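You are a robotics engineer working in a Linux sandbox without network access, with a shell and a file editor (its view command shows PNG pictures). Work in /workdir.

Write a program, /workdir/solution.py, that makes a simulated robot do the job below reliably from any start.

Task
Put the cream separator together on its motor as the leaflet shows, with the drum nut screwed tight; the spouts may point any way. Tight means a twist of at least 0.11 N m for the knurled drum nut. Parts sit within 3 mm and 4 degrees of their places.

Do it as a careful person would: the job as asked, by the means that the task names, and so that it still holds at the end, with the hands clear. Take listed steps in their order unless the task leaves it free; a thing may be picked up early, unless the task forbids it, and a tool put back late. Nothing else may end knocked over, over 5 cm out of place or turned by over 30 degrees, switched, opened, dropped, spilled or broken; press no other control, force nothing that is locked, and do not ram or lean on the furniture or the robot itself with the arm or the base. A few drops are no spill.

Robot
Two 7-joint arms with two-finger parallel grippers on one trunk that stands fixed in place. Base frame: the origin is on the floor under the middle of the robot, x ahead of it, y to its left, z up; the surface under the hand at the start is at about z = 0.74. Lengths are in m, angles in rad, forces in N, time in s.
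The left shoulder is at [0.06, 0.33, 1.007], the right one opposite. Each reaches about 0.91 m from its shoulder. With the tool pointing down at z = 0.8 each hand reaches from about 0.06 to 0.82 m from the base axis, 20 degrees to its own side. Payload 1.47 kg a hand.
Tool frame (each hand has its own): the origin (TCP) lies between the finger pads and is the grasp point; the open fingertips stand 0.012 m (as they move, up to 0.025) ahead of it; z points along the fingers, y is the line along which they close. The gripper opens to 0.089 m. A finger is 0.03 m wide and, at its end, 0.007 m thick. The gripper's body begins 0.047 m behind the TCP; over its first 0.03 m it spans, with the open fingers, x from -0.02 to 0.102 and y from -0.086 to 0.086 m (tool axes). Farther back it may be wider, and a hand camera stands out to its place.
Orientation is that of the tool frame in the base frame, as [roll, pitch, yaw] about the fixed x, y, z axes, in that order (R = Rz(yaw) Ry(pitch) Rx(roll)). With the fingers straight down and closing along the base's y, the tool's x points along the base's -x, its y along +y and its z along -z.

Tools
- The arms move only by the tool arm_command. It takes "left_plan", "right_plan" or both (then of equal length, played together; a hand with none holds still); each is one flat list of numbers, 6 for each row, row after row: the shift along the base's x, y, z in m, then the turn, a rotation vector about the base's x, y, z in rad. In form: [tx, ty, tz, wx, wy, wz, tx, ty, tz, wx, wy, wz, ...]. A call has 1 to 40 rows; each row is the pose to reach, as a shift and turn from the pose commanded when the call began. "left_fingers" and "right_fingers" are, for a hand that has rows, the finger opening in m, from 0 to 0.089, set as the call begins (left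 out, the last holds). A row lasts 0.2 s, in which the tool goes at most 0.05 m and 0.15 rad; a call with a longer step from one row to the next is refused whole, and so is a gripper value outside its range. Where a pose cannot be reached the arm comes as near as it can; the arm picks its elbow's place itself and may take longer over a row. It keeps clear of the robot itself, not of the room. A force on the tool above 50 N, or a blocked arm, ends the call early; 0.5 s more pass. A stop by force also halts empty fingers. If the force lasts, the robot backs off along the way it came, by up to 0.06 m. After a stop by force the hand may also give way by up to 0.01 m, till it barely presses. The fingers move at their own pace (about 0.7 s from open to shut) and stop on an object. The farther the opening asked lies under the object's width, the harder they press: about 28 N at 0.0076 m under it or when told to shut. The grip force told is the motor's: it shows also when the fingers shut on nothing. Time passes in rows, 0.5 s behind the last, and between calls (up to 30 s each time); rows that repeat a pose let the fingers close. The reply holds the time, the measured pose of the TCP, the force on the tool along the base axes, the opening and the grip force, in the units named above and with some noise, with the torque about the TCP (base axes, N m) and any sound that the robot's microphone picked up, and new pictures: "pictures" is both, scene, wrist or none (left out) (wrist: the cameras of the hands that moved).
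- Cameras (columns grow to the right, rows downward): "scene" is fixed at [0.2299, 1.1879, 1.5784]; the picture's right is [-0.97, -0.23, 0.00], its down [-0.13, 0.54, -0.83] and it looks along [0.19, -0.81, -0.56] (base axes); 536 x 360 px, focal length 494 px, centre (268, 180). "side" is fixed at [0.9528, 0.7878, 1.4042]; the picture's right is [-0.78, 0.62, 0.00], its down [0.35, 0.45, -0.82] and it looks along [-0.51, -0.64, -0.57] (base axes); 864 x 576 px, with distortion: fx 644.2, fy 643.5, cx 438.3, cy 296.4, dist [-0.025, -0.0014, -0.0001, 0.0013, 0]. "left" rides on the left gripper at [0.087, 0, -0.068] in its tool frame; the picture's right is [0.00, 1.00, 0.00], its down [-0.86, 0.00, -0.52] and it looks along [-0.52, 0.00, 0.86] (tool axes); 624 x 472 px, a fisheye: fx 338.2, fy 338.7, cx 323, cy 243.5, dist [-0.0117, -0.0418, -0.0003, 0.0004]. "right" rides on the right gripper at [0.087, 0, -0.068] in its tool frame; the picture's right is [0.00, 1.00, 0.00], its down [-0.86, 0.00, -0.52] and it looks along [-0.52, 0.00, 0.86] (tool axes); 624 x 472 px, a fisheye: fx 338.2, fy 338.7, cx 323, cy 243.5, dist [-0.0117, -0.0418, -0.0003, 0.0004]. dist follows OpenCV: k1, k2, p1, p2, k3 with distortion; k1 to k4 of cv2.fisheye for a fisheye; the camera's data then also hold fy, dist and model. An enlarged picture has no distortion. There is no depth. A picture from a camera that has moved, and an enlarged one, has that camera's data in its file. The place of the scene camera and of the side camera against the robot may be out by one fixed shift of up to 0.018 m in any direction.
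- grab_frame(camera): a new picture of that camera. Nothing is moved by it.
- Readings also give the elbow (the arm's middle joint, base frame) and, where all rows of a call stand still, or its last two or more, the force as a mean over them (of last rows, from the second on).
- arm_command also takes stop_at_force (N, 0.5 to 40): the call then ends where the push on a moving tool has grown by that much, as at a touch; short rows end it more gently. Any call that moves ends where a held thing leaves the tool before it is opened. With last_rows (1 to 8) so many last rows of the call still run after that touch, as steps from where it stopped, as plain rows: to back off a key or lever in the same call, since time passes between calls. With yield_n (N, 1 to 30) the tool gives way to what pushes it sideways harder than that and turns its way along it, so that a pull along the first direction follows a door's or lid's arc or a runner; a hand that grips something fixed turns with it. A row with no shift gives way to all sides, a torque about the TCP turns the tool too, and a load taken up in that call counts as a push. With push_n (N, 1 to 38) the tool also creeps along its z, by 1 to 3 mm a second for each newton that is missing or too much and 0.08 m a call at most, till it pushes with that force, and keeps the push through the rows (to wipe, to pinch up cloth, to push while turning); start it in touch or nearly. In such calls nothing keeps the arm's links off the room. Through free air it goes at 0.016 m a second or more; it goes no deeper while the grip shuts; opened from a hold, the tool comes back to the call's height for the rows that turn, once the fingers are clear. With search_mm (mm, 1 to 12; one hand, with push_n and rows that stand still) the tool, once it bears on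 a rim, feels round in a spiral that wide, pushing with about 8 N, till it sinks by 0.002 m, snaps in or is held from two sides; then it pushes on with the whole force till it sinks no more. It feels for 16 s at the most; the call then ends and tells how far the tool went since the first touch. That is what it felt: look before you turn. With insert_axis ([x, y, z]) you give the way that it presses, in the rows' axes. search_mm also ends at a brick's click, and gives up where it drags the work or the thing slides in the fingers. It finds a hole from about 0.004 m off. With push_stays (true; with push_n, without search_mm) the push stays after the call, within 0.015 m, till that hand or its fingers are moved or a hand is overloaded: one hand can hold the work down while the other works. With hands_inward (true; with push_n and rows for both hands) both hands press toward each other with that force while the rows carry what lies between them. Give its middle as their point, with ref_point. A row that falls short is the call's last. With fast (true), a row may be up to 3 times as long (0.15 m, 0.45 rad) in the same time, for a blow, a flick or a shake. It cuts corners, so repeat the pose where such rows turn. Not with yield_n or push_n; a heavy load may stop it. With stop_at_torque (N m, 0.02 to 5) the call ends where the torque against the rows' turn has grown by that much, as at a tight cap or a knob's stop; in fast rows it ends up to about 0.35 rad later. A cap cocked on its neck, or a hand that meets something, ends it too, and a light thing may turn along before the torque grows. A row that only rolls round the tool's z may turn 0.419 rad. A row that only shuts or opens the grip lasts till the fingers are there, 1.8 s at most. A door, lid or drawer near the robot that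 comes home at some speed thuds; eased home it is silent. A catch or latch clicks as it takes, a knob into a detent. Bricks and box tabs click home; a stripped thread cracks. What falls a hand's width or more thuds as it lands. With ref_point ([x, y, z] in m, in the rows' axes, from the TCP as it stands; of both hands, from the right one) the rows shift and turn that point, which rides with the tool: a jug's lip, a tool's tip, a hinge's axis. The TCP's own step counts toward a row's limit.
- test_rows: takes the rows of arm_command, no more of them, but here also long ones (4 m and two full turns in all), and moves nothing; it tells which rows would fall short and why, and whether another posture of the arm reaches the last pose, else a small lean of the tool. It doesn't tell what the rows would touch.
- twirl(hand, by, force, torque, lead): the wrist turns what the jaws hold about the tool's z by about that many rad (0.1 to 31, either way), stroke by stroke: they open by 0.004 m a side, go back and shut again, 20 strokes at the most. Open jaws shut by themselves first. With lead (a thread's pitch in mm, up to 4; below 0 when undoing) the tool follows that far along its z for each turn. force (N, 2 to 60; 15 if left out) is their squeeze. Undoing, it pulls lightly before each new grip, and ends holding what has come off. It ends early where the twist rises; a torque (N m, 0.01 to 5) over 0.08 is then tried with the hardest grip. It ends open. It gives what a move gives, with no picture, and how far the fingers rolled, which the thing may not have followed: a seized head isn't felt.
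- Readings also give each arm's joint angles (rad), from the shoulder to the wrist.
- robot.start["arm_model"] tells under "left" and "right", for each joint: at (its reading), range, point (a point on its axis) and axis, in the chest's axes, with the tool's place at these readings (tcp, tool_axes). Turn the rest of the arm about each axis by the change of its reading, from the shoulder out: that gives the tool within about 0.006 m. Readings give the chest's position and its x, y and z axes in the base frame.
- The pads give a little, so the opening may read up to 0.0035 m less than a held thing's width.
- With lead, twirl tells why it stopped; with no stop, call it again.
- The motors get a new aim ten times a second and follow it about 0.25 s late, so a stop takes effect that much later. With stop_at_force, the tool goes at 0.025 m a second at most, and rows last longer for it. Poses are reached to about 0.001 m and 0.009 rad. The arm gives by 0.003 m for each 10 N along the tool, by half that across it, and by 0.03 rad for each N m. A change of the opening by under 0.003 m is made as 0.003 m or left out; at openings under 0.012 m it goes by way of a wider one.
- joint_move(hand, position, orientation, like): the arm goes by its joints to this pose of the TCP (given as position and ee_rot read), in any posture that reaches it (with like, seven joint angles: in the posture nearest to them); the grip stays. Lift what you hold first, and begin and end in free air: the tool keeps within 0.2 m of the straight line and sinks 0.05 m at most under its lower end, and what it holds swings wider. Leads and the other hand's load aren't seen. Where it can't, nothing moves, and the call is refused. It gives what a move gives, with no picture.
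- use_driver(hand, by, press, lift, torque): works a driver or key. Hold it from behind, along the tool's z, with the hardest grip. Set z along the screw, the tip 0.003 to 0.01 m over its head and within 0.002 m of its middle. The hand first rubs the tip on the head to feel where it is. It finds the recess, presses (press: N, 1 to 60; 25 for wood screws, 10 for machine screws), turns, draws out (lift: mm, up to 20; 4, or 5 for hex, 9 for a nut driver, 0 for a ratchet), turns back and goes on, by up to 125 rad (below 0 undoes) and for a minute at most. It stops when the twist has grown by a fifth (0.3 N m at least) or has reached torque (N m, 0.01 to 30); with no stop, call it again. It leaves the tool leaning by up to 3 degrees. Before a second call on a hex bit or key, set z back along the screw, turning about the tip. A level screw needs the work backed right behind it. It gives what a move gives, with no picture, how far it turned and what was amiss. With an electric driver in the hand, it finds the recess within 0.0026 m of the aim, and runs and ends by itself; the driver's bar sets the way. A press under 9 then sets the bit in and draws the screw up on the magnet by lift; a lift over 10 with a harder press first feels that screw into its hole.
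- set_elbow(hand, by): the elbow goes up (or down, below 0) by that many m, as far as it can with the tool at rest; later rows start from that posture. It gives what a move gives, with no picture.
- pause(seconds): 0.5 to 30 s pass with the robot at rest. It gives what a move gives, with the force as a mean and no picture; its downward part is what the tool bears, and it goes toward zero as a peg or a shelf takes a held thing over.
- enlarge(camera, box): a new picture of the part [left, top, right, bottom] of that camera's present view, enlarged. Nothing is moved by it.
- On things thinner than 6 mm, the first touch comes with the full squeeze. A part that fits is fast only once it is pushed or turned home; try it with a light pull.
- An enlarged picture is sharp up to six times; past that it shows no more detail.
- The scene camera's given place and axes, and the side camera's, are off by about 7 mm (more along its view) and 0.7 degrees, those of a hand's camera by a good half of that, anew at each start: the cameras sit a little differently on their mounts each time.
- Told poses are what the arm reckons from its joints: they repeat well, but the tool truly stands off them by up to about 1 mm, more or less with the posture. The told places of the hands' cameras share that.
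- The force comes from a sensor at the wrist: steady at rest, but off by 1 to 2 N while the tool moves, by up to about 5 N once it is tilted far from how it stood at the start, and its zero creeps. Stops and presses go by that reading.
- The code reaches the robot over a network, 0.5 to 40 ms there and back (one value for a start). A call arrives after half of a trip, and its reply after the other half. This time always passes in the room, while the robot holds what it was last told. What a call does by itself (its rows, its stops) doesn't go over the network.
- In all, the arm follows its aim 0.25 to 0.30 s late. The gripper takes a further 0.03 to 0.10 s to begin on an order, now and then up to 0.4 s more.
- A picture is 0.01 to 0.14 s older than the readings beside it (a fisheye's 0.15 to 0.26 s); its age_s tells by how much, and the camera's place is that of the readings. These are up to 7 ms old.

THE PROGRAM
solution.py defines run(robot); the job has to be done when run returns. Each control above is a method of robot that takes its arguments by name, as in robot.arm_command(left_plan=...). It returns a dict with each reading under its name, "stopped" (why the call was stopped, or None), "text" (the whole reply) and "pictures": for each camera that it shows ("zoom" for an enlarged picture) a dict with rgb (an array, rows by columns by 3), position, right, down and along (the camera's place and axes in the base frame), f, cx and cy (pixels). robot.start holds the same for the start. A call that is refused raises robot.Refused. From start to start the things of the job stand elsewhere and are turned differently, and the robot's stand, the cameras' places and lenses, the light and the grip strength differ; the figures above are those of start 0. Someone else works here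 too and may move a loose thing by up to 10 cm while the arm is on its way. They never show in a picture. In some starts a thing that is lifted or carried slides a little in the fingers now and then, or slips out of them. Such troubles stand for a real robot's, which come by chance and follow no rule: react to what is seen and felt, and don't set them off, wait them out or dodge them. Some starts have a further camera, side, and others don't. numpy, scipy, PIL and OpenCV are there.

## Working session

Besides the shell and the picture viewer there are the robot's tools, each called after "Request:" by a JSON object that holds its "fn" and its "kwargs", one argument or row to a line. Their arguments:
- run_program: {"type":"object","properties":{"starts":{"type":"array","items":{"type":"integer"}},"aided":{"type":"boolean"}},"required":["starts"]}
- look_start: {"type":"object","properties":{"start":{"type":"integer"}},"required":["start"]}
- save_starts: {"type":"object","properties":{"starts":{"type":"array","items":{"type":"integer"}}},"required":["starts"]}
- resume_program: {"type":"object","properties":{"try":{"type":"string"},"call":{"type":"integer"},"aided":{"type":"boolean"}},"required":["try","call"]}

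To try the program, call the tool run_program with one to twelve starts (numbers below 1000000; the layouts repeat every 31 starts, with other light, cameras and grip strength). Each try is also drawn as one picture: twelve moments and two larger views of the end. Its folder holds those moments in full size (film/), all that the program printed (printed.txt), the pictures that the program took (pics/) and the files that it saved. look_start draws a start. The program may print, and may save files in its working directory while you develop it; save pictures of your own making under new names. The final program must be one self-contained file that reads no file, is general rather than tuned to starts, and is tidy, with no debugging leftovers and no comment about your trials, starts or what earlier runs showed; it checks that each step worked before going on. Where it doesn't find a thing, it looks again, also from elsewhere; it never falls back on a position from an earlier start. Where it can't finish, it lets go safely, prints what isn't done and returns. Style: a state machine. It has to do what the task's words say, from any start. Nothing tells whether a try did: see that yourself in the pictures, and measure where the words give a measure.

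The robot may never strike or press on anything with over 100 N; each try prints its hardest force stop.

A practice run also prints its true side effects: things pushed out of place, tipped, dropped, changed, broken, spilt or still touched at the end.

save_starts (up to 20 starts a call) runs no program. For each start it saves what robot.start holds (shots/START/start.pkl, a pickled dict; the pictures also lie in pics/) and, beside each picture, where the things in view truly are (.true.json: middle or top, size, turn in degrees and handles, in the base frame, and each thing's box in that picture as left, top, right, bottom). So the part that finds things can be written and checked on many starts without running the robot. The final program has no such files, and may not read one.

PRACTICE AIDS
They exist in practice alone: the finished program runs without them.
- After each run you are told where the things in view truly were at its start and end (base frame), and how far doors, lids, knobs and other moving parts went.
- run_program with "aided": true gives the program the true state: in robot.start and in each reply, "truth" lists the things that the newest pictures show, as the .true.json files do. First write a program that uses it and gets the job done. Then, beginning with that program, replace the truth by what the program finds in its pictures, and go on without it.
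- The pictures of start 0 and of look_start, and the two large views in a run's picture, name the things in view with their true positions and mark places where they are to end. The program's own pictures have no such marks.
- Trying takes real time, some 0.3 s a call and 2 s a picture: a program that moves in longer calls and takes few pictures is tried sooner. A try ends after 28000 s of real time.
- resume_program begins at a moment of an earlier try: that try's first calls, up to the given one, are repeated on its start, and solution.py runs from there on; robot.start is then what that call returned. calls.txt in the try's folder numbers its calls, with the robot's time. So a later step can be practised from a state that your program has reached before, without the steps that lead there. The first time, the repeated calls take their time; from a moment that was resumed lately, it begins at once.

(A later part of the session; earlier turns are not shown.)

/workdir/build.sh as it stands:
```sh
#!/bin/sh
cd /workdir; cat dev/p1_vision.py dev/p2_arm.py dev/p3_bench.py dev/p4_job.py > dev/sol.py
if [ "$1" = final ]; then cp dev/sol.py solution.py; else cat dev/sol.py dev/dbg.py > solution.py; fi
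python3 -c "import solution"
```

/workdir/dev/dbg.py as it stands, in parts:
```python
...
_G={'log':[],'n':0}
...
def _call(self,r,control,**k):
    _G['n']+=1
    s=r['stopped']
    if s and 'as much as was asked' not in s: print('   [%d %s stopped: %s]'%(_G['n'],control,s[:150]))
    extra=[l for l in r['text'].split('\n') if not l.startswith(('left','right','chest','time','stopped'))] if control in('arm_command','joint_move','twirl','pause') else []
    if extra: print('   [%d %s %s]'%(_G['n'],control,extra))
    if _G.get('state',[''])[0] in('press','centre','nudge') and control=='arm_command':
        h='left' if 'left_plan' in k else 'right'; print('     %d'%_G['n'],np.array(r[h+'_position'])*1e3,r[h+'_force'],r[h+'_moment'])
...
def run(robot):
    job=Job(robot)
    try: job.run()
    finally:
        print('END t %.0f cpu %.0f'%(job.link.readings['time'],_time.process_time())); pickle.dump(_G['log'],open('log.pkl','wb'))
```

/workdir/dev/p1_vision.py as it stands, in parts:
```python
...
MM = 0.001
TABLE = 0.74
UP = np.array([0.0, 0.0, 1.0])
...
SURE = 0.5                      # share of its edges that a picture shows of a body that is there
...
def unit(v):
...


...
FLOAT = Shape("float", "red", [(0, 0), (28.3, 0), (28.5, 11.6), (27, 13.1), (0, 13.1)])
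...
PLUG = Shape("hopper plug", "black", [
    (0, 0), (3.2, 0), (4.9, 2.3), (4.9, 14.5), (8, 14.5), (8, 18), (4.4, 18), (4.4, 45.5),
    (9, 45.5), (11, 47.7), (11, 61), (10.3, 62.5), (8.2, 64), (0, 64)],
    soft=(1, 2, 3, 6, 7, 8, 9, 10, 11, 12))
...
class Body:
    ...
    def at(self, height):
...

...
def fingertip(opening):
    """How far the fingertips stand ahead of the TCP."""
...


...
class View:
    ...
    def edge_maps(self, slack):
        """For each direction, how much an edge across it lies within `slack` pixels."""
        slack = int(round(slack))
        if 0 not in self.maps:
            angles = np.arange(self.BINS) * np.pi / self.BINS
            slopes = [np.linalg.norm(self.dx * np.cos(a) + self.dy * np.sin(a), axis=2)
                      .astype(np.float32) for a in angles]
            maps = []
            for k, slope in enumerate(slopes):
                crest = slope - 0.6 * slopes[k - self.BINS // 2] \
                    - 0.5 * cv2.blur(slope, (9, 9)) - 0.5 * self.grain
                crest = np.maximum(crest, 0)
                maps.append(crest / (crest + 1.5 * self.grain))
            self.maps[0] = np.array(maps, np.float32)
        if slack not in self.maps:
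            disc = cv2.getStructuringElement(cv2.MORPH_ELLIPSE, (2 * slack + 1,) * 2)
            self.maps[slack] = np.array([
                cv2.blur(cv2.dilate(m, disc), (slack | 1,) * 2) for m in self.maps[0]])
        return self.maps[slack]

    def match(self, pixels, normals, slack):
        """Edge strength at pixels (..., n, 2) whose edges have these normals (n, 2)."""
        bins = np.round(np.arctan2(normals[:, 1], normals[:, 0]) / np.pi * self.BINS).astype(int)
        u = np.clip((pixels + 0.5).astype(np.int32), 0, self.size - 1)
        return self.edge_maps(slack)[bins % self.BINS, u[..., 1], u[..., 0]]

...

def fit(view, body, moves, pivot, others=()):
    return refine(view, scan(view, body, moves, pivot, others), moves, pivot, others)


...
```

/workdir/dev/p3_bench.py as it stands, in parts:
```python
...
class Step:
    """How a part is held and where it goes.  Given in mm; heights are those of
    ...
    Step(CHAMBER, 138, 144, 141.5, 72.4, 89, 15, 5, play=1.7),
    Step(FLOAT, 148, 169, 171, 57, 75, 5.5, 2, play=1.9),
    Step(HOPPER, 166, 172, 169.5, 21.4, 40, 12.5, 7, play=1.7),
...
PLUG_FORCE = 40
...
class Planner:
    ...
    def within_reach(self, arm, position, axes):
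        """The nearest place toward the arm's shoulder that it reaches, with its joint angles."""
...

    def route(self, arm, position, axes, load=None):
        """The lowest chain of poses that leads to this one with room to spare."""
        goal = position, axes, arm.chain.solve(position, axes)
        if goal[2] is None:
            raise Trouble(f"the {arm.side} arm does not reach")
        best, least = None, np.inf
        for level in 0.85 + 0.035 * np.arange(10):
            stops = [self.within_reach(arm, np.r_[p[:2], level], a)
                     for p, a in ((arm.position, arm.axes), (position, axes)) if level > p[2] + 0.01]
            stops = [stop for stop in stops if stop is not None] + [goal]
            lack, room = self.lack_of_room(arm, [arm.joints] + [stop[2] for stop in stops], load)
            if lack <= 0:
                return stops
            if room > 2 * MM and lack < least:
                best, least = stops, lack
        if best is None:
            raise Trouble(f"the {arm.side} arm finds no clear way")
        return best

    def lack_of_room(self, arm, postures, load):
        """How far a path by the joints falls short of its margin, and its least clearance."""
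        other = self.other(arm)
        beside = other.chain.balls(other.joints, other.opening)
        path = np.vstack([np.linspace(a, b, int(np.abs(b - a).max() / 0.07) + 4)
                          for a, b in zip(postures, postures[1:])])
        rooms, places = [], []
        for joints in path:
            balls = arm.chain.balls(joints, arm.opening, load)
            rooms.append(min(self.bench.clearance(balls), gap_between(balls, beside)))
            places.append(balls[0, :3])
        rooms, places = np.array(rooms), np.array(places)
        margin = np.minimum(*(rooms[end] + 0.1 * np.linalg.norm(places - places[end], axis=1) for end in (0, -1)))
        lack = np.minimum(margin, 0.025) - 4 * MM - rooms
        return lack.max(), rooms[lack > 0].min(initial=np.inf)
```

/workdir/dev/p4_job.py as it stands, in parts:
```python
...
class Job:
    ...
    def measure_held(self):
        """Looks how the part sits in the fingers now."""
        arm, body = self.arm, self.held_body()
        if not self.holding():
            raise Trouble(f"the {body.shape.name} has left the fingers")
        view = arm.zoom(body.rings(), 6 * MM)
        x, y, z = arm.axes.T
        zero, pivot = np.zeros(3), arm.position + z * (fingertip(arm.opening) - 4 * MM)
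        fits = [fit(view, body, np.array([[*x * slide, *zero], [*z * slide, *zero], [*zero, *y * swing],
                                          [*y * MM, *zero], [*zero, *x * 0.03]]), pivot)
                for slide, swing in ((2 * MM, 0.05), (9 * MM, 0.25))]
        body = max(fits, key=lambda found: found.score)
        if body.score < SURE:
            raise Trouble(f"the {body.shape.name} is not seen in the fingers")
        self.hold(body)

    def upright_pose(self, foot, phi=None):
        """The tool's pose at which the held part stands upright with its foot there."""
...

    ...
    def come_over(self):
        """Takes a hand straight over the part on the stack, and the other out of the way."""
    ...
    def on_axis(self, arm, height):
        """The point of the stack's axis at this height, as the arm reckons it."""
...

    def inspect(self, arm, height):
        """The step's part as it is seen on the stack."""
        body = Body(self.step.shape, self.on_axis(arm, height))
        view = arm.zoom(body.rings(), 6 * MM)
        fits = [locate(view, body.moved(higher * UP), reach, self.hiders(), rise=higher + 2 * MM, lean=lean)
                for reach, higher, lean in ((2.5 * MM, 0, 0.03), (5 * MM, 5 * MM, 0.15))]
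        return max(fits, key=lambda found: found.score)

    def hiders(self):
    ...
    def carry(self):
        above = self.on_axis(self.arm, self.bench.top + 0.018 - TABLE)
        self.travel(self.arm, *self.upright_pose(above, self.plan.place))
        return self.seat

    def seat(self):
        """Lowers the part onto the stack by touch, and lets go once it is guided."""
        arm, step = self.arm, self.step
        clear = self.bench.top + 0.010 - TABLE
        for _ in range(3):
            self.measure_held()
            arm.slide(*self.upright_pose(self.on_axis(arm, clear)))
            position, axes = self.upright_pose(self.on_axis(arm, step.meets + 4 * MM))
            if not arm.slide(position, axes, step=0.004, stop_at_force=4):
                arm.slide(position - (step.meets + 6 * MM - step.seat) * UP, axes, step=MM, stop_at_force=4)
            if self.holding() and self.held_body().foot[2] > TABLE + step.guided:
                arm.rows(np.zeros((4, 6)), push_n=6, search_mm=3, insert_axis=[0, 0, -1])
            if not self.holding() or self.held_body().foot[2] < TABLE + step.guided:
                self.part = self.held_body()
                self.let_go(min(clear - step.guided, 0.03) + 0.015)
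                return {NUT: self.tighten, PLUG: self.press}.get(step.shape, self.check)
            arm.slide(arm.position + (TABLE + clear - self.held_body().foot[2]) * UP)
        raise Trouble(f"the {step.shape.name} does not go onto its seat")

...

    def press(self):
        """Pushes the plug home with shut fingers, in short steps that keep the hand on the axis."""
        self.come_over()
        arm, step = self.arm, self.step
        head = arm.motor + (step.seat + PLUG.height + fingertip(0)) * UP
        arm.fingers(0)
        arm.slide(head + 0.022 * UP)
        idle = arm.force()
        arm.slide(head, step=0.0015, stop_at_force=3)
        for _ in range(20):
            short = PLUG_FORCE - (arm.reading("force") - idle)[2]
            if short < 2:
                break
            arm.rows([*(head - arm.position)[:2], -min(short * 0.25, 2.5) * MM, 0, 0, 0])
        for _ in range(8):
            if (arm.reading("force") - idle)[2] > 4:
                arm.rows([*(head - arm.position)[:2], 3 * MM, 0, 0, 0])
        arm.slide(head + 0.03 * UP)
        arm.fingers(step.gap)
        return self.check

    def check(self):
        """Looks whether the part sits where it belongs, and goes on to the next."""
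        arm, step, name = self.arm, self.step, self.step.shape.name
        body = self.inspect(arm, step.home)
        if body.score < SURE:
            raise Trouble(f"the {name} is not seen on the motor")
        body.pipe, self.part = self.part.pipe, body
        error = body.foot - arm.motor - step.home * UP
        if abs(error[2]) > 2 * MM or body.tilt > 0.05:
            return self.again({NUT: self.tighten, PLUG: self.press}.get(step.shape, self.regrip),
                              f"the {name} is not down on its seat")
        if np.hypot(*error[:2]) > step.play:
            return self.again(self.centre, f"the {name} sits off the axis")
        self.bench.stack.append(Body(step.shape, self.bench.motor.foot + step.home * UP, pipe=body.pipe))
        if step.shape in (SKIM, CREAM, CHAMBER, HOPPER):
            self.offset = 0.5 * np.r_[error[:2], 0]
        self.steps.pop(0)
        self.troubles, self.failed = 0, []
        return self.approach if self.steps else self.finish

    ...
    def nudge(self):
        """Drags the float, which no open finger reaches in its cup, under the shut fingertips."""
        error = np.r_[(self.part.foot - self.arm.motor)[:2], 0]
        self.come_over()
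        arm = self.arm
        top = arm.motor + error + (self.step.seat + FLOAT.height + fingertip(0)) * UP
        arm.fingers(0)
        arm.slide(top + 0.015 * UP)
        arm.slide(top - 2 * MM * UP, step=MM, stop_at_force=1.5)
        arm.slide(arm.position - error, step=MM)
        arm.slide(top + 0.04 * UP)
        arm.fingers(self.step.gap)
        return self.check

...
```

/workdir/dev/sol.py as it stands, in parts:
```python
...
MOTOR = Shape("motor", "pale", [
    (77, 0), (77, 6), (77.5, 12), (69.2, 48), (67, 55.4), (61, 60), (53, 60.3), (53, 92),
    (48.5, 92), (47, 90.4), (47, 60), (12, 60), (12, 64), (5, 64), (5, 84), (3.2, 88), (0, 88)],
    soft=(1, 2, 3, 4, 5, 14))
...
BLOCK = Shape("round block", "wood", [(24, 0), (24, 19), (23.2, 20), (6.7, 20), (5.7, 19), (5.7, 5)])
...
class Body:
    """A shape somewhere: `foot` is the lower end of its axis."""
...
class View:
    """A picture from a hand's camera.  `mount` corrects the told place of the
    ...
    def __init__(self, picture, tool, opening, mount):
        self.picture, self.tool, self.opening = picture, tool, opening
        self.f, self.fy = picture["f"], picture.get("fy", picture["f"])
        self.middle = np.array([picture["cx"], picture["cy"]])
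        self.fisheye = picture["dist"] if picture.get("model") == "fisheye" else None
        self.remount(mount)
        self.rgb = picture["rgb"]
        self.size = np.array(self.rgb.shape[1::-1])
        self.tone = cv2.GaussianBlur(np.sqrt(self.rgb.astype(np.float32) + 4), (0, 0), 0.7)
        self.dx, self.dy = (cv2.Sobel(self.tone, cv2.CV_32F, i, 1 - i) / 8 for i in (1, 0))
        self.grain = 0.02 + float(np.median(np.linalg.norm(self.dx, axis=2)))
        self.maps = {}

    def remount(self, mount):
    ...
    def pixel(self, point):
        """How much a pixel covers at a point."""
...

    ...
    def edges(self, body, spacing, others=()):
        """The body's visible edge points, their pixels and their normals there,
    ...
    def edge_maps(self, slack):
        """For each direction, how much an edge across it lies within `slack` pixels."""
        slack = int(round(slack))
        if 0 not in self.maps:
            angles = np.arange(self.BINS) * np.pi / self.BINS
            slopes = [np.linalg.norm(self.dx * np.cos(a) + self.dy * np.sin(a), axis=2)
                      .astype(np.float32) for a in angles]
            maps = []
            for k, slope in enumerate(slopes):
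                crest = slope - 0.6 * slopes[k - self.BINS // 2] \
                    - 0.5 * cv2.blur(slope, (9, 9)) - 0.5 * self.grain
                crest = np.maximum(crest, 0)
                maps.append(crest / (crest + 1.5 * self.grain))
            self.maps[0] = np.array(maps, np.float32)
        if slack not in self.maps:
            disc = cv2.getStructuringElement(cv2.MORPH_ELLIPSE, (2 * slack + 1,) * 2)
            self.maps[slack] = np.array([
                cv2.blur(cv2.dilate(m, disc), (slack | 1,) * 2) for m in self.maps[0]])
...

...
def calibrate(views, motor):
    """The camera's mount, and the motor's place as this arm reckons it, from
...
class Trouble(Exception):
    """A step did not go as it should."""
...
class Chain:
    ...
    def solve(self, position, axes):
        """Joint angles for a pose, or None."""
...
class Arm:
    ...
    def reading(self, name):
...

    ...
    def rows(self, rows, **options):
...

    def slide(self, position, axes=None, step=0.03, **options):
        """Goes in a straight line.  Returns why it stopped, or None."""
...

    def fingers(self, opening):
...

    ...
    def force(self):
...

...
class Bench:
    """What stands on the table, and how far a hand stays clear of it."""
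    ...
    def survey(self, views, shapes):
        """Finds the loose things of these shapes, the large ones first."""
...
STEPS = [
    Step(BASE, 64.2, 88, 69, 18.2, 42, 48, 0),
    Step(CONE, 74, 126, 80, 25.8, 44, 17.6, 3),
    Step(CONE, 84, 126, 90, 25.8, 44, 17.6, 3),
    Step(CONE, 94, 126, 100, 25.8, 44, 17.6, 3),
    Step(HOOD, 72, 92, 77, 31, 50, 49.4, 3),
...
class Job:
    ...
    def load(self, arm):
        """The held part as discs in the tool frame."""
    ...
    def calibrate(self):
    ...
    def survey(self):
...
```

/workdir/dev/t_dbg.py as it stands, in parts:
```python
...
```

```bash
cd /workdir && python3 - <<'E'
p='dev/p3_bench.py'; s=open(p).read()
a=s.index("    def route(self"); b=s.index("    def lack_of_room")
s=s[:a]+'''    def climb(self, arm, position, axes, level, back):
        """The poses by which a hand rises to a level, having first drawn back from the stack."""
        outward = (position - self.bench.motor.foot) * [1, 1, 0]
        places = []
        if back and 0.06 < np.linalg.norm(outward) < 0.25 and position[2] < self.bench.top + 0.03:
            position = position + back * unit(outward)
            places.append(position)
        if level > position[2] + 0.01:
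            places.append(np.r_[position[:2], level])
        return [stop for stop in (self.within_reach(arm, place, axes) for place in places) if stop]

    def route(self, arm, position, axes, load=None):
        """The lowest chain of poses that leads to this one with room to spare."""
        goal = position, axes, arm.chain.solve(position, axes)
        if goal[2] is None:
            raise Trouble(f"the {arm.side} arm does not reach")
        best, least = None, np.inf
        for back, level in itertools.product((0, 0.04, 0.08), 0.85 + 0.035 * np.arange(10)):
            stops = self.climb(arm, arm.position, arm.axes, level, back) \\
                + self.climb(arm, position, axes, level, back)[::-1] + [goal]
            lack, room = self.lack_of_room(arm, [arm.joints] + [stop[2] for stop in stops], load)
            if lack <= 0:
                return stops
            if room > 2 * MM and lack < least:
                best, least = stops, lack
        if best is None:
            raise Trouble(f"the {arm.side} arm finds no clear way")
        return best

'''+s[b:]
s=s.replace("Step(FLOAT, 148, 169, 171, 57, 75, 5.5, 2, play=1.9)","Step(FLOAT, 148, 169, 171.5, 57, 75, 5.5, 2, play=1.4)")
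open(p,'w').write(s)

p='dev/p1_vision.py'; s=open(p).read()
s=s.replace('''                maps.append(crest / (crest + 1.5 * self.grain))
            self.maps[0] = np.array(maps, np.float32)''','''                maps.append(255 * crest / (crest + 1.5 * self.grain) + 0.5)
            self.maps[0] = np.array(maps, np.uint8)''')
s=s.replace("return self.edge_maps(slack)[bins % self.BINS, u[..., 1], u[..., 0]]","return self.edge_maps(slack)[bins % self.BINS, u[..., 1], u[..., 0]] / np.float32(255)")
s=s.replace('''def fit(view, body, moves, pivot, others=()):''','''def likelier(near, far):
    """Of two fits, the one near what was expected, unless the other is clearly better."""
    return far if far.score > near.score + 0.04 else near


def fit(view, body, moves, pivot, others=()):''')
open(p,'w').write(s)

p='dev/p4_job.py'; s=open(p).read()
s=s.replace('''        body = max(fits, key=lambda found: found.score)
''','''        body = likelier(*fits)
''').replace('''        return max(fits, key=lambda found: found.score)
''','''        return likelier(*fits)
''').replace("for slide, swing in ((2 * MM, 0.05), (9 * MM, 0.25))]","for slide, swing in ((2 * MM, 0.03), (9 * MM, 0.25))]")
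s=s.replace("self.bench.top + 0.018 - TABLE)","self.bench.top + 0.02 + self.step.aside / 6 - TABLE)")
s=s.replace('''            position, axes = self.upright_pose(self.on_axis(arm, step.meets + 4 * MM))
            if not arm.slide(position, axes, step=0.004, stop_at_force=4):
                arm.slide(position - (step.meets + 6 * MM - step.seat) * UP, axes, step=MM, stop_at_force=4)
''','''            position, axes = self.upright_pose(self.on_axis(arm, step.meets + 4 * MM))
            lowest = step.meets if step.shape is FLOAT else step.seat - 2 * MM
            if not arm.slide(position, axes, step=0.004, stop_at_force=4):
                arm.slide(position - (step.meets + 4 * MM - lowest) * UP, axes, step=MM, stop_at_force=4)
''')
a=s.index("    def press(self):"); b=s.index("    def check(self):")
s=s[:a]+'''    def press(self):
        """Pushes the plug home with shut fingers, in short steps that draw its head over its foot."""
        self.come_over()
        arm, step = self.arm, self.step
        plug = self.inspect(arm, self.part.foot[2] - TABLE)
        if plug.score < SURE:
            raise Trouble("the plug does not stand in the hopper")
        head = plug.at(PLUG.height) + fingertip(0) * UP
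        home = np.r_[plug.at(6 * MM)[:2], TABLE + step.seat + PLUG.height + fingertip(0)]
        arm.fingers(0)
        arm.slide(head + 8 * MM * UP)
        idle = arm.force()
        arm.slide(head - 4 * MM * UP, step=0.0015, stop_at_force=3)
        heights = [np.inf, np.inf]
        for _ in range(22):
            heights.append(arm.position[2])
            short = PLUG_FORCE - (arm.reading("force") - idle)[2]
            if short < 2 or heights[-3] < min(heights[-1] + 0.3 * MM, home[2] + 1.2 * MM):
                break
            arm.rows([*(home - arm.position)[:2], -min(short * 0.25, 2.5) * MM, 0, 0, 0])
        for _ in range(12):
            if (arm.reading("force") - idle)[2] > 4:
                arm.rows([*(home - arm.position)[:2], 3 * MM, 0, 0, 0])
        arm.slide(home + 0.03 * UP)
        arm.fingers(step.gap)
        return self.check

'''+s[b:]
s=s.replace('''        arm.slide(top - 2 * MM * UP, step=MM, stop_at_force=1.5)
        arm.slide(arm.position - error, step=MM)
        arm.slide(top + 0.04 * UP)
''','''        arm.slide(top - 2 * MM * UP, step=MM, stop_at_force=2)
        arm.rows([0, 0, -0.7 * MM, 0, 0, 0])
        arm.slide(arm.position - error, step=MM)
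        arm.slide(arm.position + 0.04 * UP)
''')
open(p,'w').write(s)
p='dev/dbg.py'; s=open(p).read()
s=s.replace("('left','right','chest','time','stopped')","('left','right','chest','time','stopped','stops so far')")
s=s.replace("print('END t %.0f cpu %.0f'%(job.link.readings['time'],_time.process_time()))","import resource; print('END t %.0f cpu %.0f mem %.0f'%(job.link.readings['time'],_time.process_time(),resource.getrusage(0).ru_maxrss/1e3))")
s=s.replace("if _G.get('state',[''])[0] in('press','centre','nudge') and","if _G.get('state',[''])[0] in('press','nudge') and")
open(p,'w').write(s)
E
./build.sh && export OMP_NUM_THREADS=1 && python3 dev/t_dbg.py | tail -5 | cut -c1-100; cat dev/t_sweep.py | head -40; cat dev/t_cal.py
```

```text
4 [0.021 0.   ] [array([0.479, 0.193, 0.861]), array([0.445, 0.214, 0.861]), array([0.445, 0.214, 0.
4 [0.006 0.015] [array([0.479, 0.193, 0.861]), array([0.445, 0.214, 0.861]), array([0.445, 0.214, 1.
4 [-0.004    inf] [array([0.479, 0.193, 0.861]), array([0.445, 0.214, 0.861]), array([0.445, 0.214, 
[[-3.054 -2.025 -3.054 -0.052 -3.054 -1.658 -3.054]
 [ 3.054  2.059  3.054  3.159  3.054  3.107  3.054]]
import sys,time; sys.path.insert(0,'/workdir/dev'); sys.path.insert(0,'/workdir')
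from p1_vision import *; from tl import *
NAMES={'drum base':BASE,'drum cone':CONE,'drum hood':HOOD,'skim milk spout':SKIM,'cream spout':CREAM,'float chamber':CHAMBER,'float':FLOAT,'milk hopper':HOPPER,'hopper plug':PLUG,'knurled drum nut':NUT,'round block':BLOCK}
def tbodies(T):
    o=[]
    for t in T:
        if t['name'] not in NAMES: continue
        c=np.array(t['centre'][:2]); b=Body(NAMES[t['name']],[0,0,t['foot_top_z'][0]])
        if 'spout' in t['name']:
            a=np.radians(t['yaw']); c=c-np.array([np.cos(a),np.sin(a)])*(t['size'][0]-0.117)/2; b.pipe=a
        b.foot[:2]=c; o.append(b)
    return o
def sviews(s):
    st=start(s); return [View(st['pictures'][h],(np.array(st[h+'_position']),Rotation.from_euler('xyz',st[h+'_ee_rot']).as_matrix()),st[h+'_opening'],np.zeros(6)) for h in ('left','right')]
if __name__=='__main__':
  for s in map(int,sys.argv[1:]):
    V=sviews(s); T=tbodies(truth(s)); known=[]; t0=time.time(); line=[]
    for sh in (MOTOR,HOPPER,SKIM,CREAM,CHAMBER,BASE,HOOD,CONE,FLOAT,BLOCK,NUT,PLUG):
        corner=np.array([0.2,-0.62]); S=sweep(V,Body(sh,[0,0,TABLE]),corner,(12,22),known); step=CELL
        if known: S[int((known[0].foot[0]+0.26-0.2)/step):]=0
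        o=[]
        for k in range(4 if sh is CONE else 2):
            i=np.array(np.unravel_index(S.argmax(),S.shape)); p=corner+i*step; sc=S.max(); r=int(sh.radius/step)+4
            S[max(0,i[0]-r):i[0]+r,max(0,i[1]-r):i[1]+r]=0
            ok=any(apart(p,b.foot)<0.015 for b in T if b.shape is sh)
            o.append('%.2f%s'%(sc,'*' if ok else ''))
            if sh is MOTOR and k==0: known.append(Body(sh,[*p,TABLE])); o.append(str(p.round(3)))
        known+=[b for b in T if b.shape is sh]
        line.append(sh.name.split()[-1][:5]+' '+' '.join(o))
    print(s,'%.0fs'%(time.time()-t0),' | '.join(line))
from fitprof import *
H.update(left=np.array([0.33,1.61,4.55,3.3,1.11,-0.07])/1e3,right=np.array([-1.88,0.1,6.19,-5.58,0.02,-5.26])/1e3)
for h in ('left','right'):
    O=[o for o in load(['motor']) if o[0]['hand']==h]
    for sel in (range(9),(0,3,4,5,8),(0,2,5,6,8)):
        V=[O[i][1] for i in sel]
        for v in V: v.remount(np.zeros(6))
        t=time.time(); r=calibrate(V,Body(MOTOR,[0.579,0.03,TABLE])); print(h,r[0]*1e3,r[1]*1e3,'%.1fs'%(time.time()-t))
# in-hand
rng=np.random.default_rng(0); ims=[]
for l in pickle.load(open('runs/008_start0/log.pkl','rb')):
    if l['tag']!='carried': continue
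    sh=[s for s in SH.values() if s.name==l['name']][0]; v=View(l['pic'],(l['p'],l['R']),l['opening'],H[l['hand']]); b=Body(sh,l['foot']); x,y,z=l['R'].T; piv=l['p']+z*0.018; o=[]
    for k in range(4):
        g=1 if k else 0.25; mv=np.array([np.r_[x*0.008*g,0,0,0],np.r_[z*0.008*g,0,0,0],np.r_[0,0,0,y*0.2*g],np.r_[y*0.001,0,0,0],np.r_[0,0,0,x*0.03]])
        b0=b.moved(*np.split((rng.uniform(-0.8,0.8,5)*(k>0))@mv,2),piv); t=time.time(); f=fit(v,b0,mv,piv); o.append('%s %.1f %.2f'%((f.foot-b.foot)*1e3,np.degrees(f.tilt),f.score))
        if k==0: ims.append(draw(v,f))
    print(sh.name[-6:],' | '.join(o),'%.1fs'%(time.time()-t))
mont(ims,'pics/o.png',4,400)
```

```bash
cd /workdir && python3 - <<'E'
p='dev/p1_vision.py'; s=open(p).read()
s=s.replace('''        self.dx, self.dy = (cv2.Sobel(self.tone, cv2.CV_32F, i, 1 - i) / 8 for i in (1, 0))
        self.grain = 0.02 + float(np.median(np.linalg.norm(self.dx, axis=2)))
        self.maps = {}
''','''        self.grain = 0.02 + float(np.median(np.linalg.norm(self.gradient(1), axis=2)))
        self.maps = {}

    def gradient(self, across):
        return cv2.Sobel(self.tone, cv2.CV_32F, across, 1 - across) / 8
''')
s=s.replace('''            angles = np.arange(self.BINS) * np.pi / self.BINS
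            slopes = [np.linalg.norm(self.dx * np.cos(a) + self.dy * np.sin(a), axis=2)
                      .astype(np.float32) for a in angles]
''','''            dx, dy = self.gradient(1), self.gradient(0)
            slopes = [np.linalg.norm(dx * float(np.cos(a)) + dy * float(np.sin(a)), axis=2)
                      for a in np.arange(self.BINS) * np.pi / self.BINS]
''')
s=s.replace('''                maps.append(255 * crest / (crest + 1.5 * self.grain) + 0.5)
            self.maps[0] = np.array(maps, np.uint8)''','''                maps.append((255 * crest / (crest + 1.5 * self.grain) + 0.5).astype(np.uint8))
            self.maps[0] = np.array(maps)''')
open(p,'w').write(s)
E
./build.sh; free -m; cat /sys/fs/cgroup/memory.max 2>/dev/null; export OMP_NUM_THREADS=1; cat > dev/lg.py <<'E'
"""helpers to read the picture logs of dev tries"""
import sys,pickle,glob; sys.path.insert(0,'/workdir')
from sol import *
from mont import mont
np.set_printoptions(precision=2,suppress=True,linewidth=190)
def log(run): return pickle.load(open(glob.glob(f'runs/{run}/log.pkl')[0],'rb'))
def view(l,mount=None):
    p=dict(l['pic']); p['rgb']=cv2.imdecode(p['rgb'],1); return View(p,(l['p'],l['R']),l['opening'],l['mount'] if mount is None else mount)
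def draw(v,*bodies,others=()):
    im=v.rgb.copy()
    for b in bodies:
        for u in v.edges(b,max(3*v.pixel(b.foot),MM),others)[1]: cv2.circle(im,tuple(np.round(u).astype(int).tolist()),1,(0,255,0),-1)
    return im
E
cat > dev/t_dbg.py <<'E'
from lg import *
import resource
m=lambda: resource.getrusage(0).ru_maxrss/1e3
print(m()); L=log('013_start4'); print(m(),[(l['n'],l['pic']['rgb'].size) for l in L[:3]])
V=[view(l) for l in L[:5]]; print(V[0].size); r=calibrate(V,Body(MOTOR,[0.53,0.07,TABLE])); print(r[0]*1e3,r[1]*1e3,m()); del V
V=[view(l) for l in L[10:14]]; B=Bench(Body(MOTOR,r[1])); B.survey(V,[s.shape for s in STEPS]+[BLOCK]); print([(b.shape.name,round(b.score,2)) for b in B.loose],m())
E
python3 dev/t_dbg.py
```

```text
               total        used        free      shared  buff/cache   available
Mem:            3984         354        3432          13         422        3630
Swap:              0           0           0
99.092
130.08 [(5, 416800), (8, 423585), (11, 450296)]
[624 624]
[ 1.5   0.98  0.02 -3.62  4.71  1.92] [536.18  75.43 740.  ] 341.896
[('milk hopper', 0.86), ('cream spout', 0.86), ('float chamber', 0.83), ('skim milk spout', 0.85), ('drum base', 0.78), ('drum hood', 0.85), ('drum cone', 0.91), ('drum cone', 0.87), ('drum cone', 0.8), ('float', 0.89), ('drum nut', 0.96), ('hopper plug', 0.83), ('round block', 0.88)] 341.896
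```

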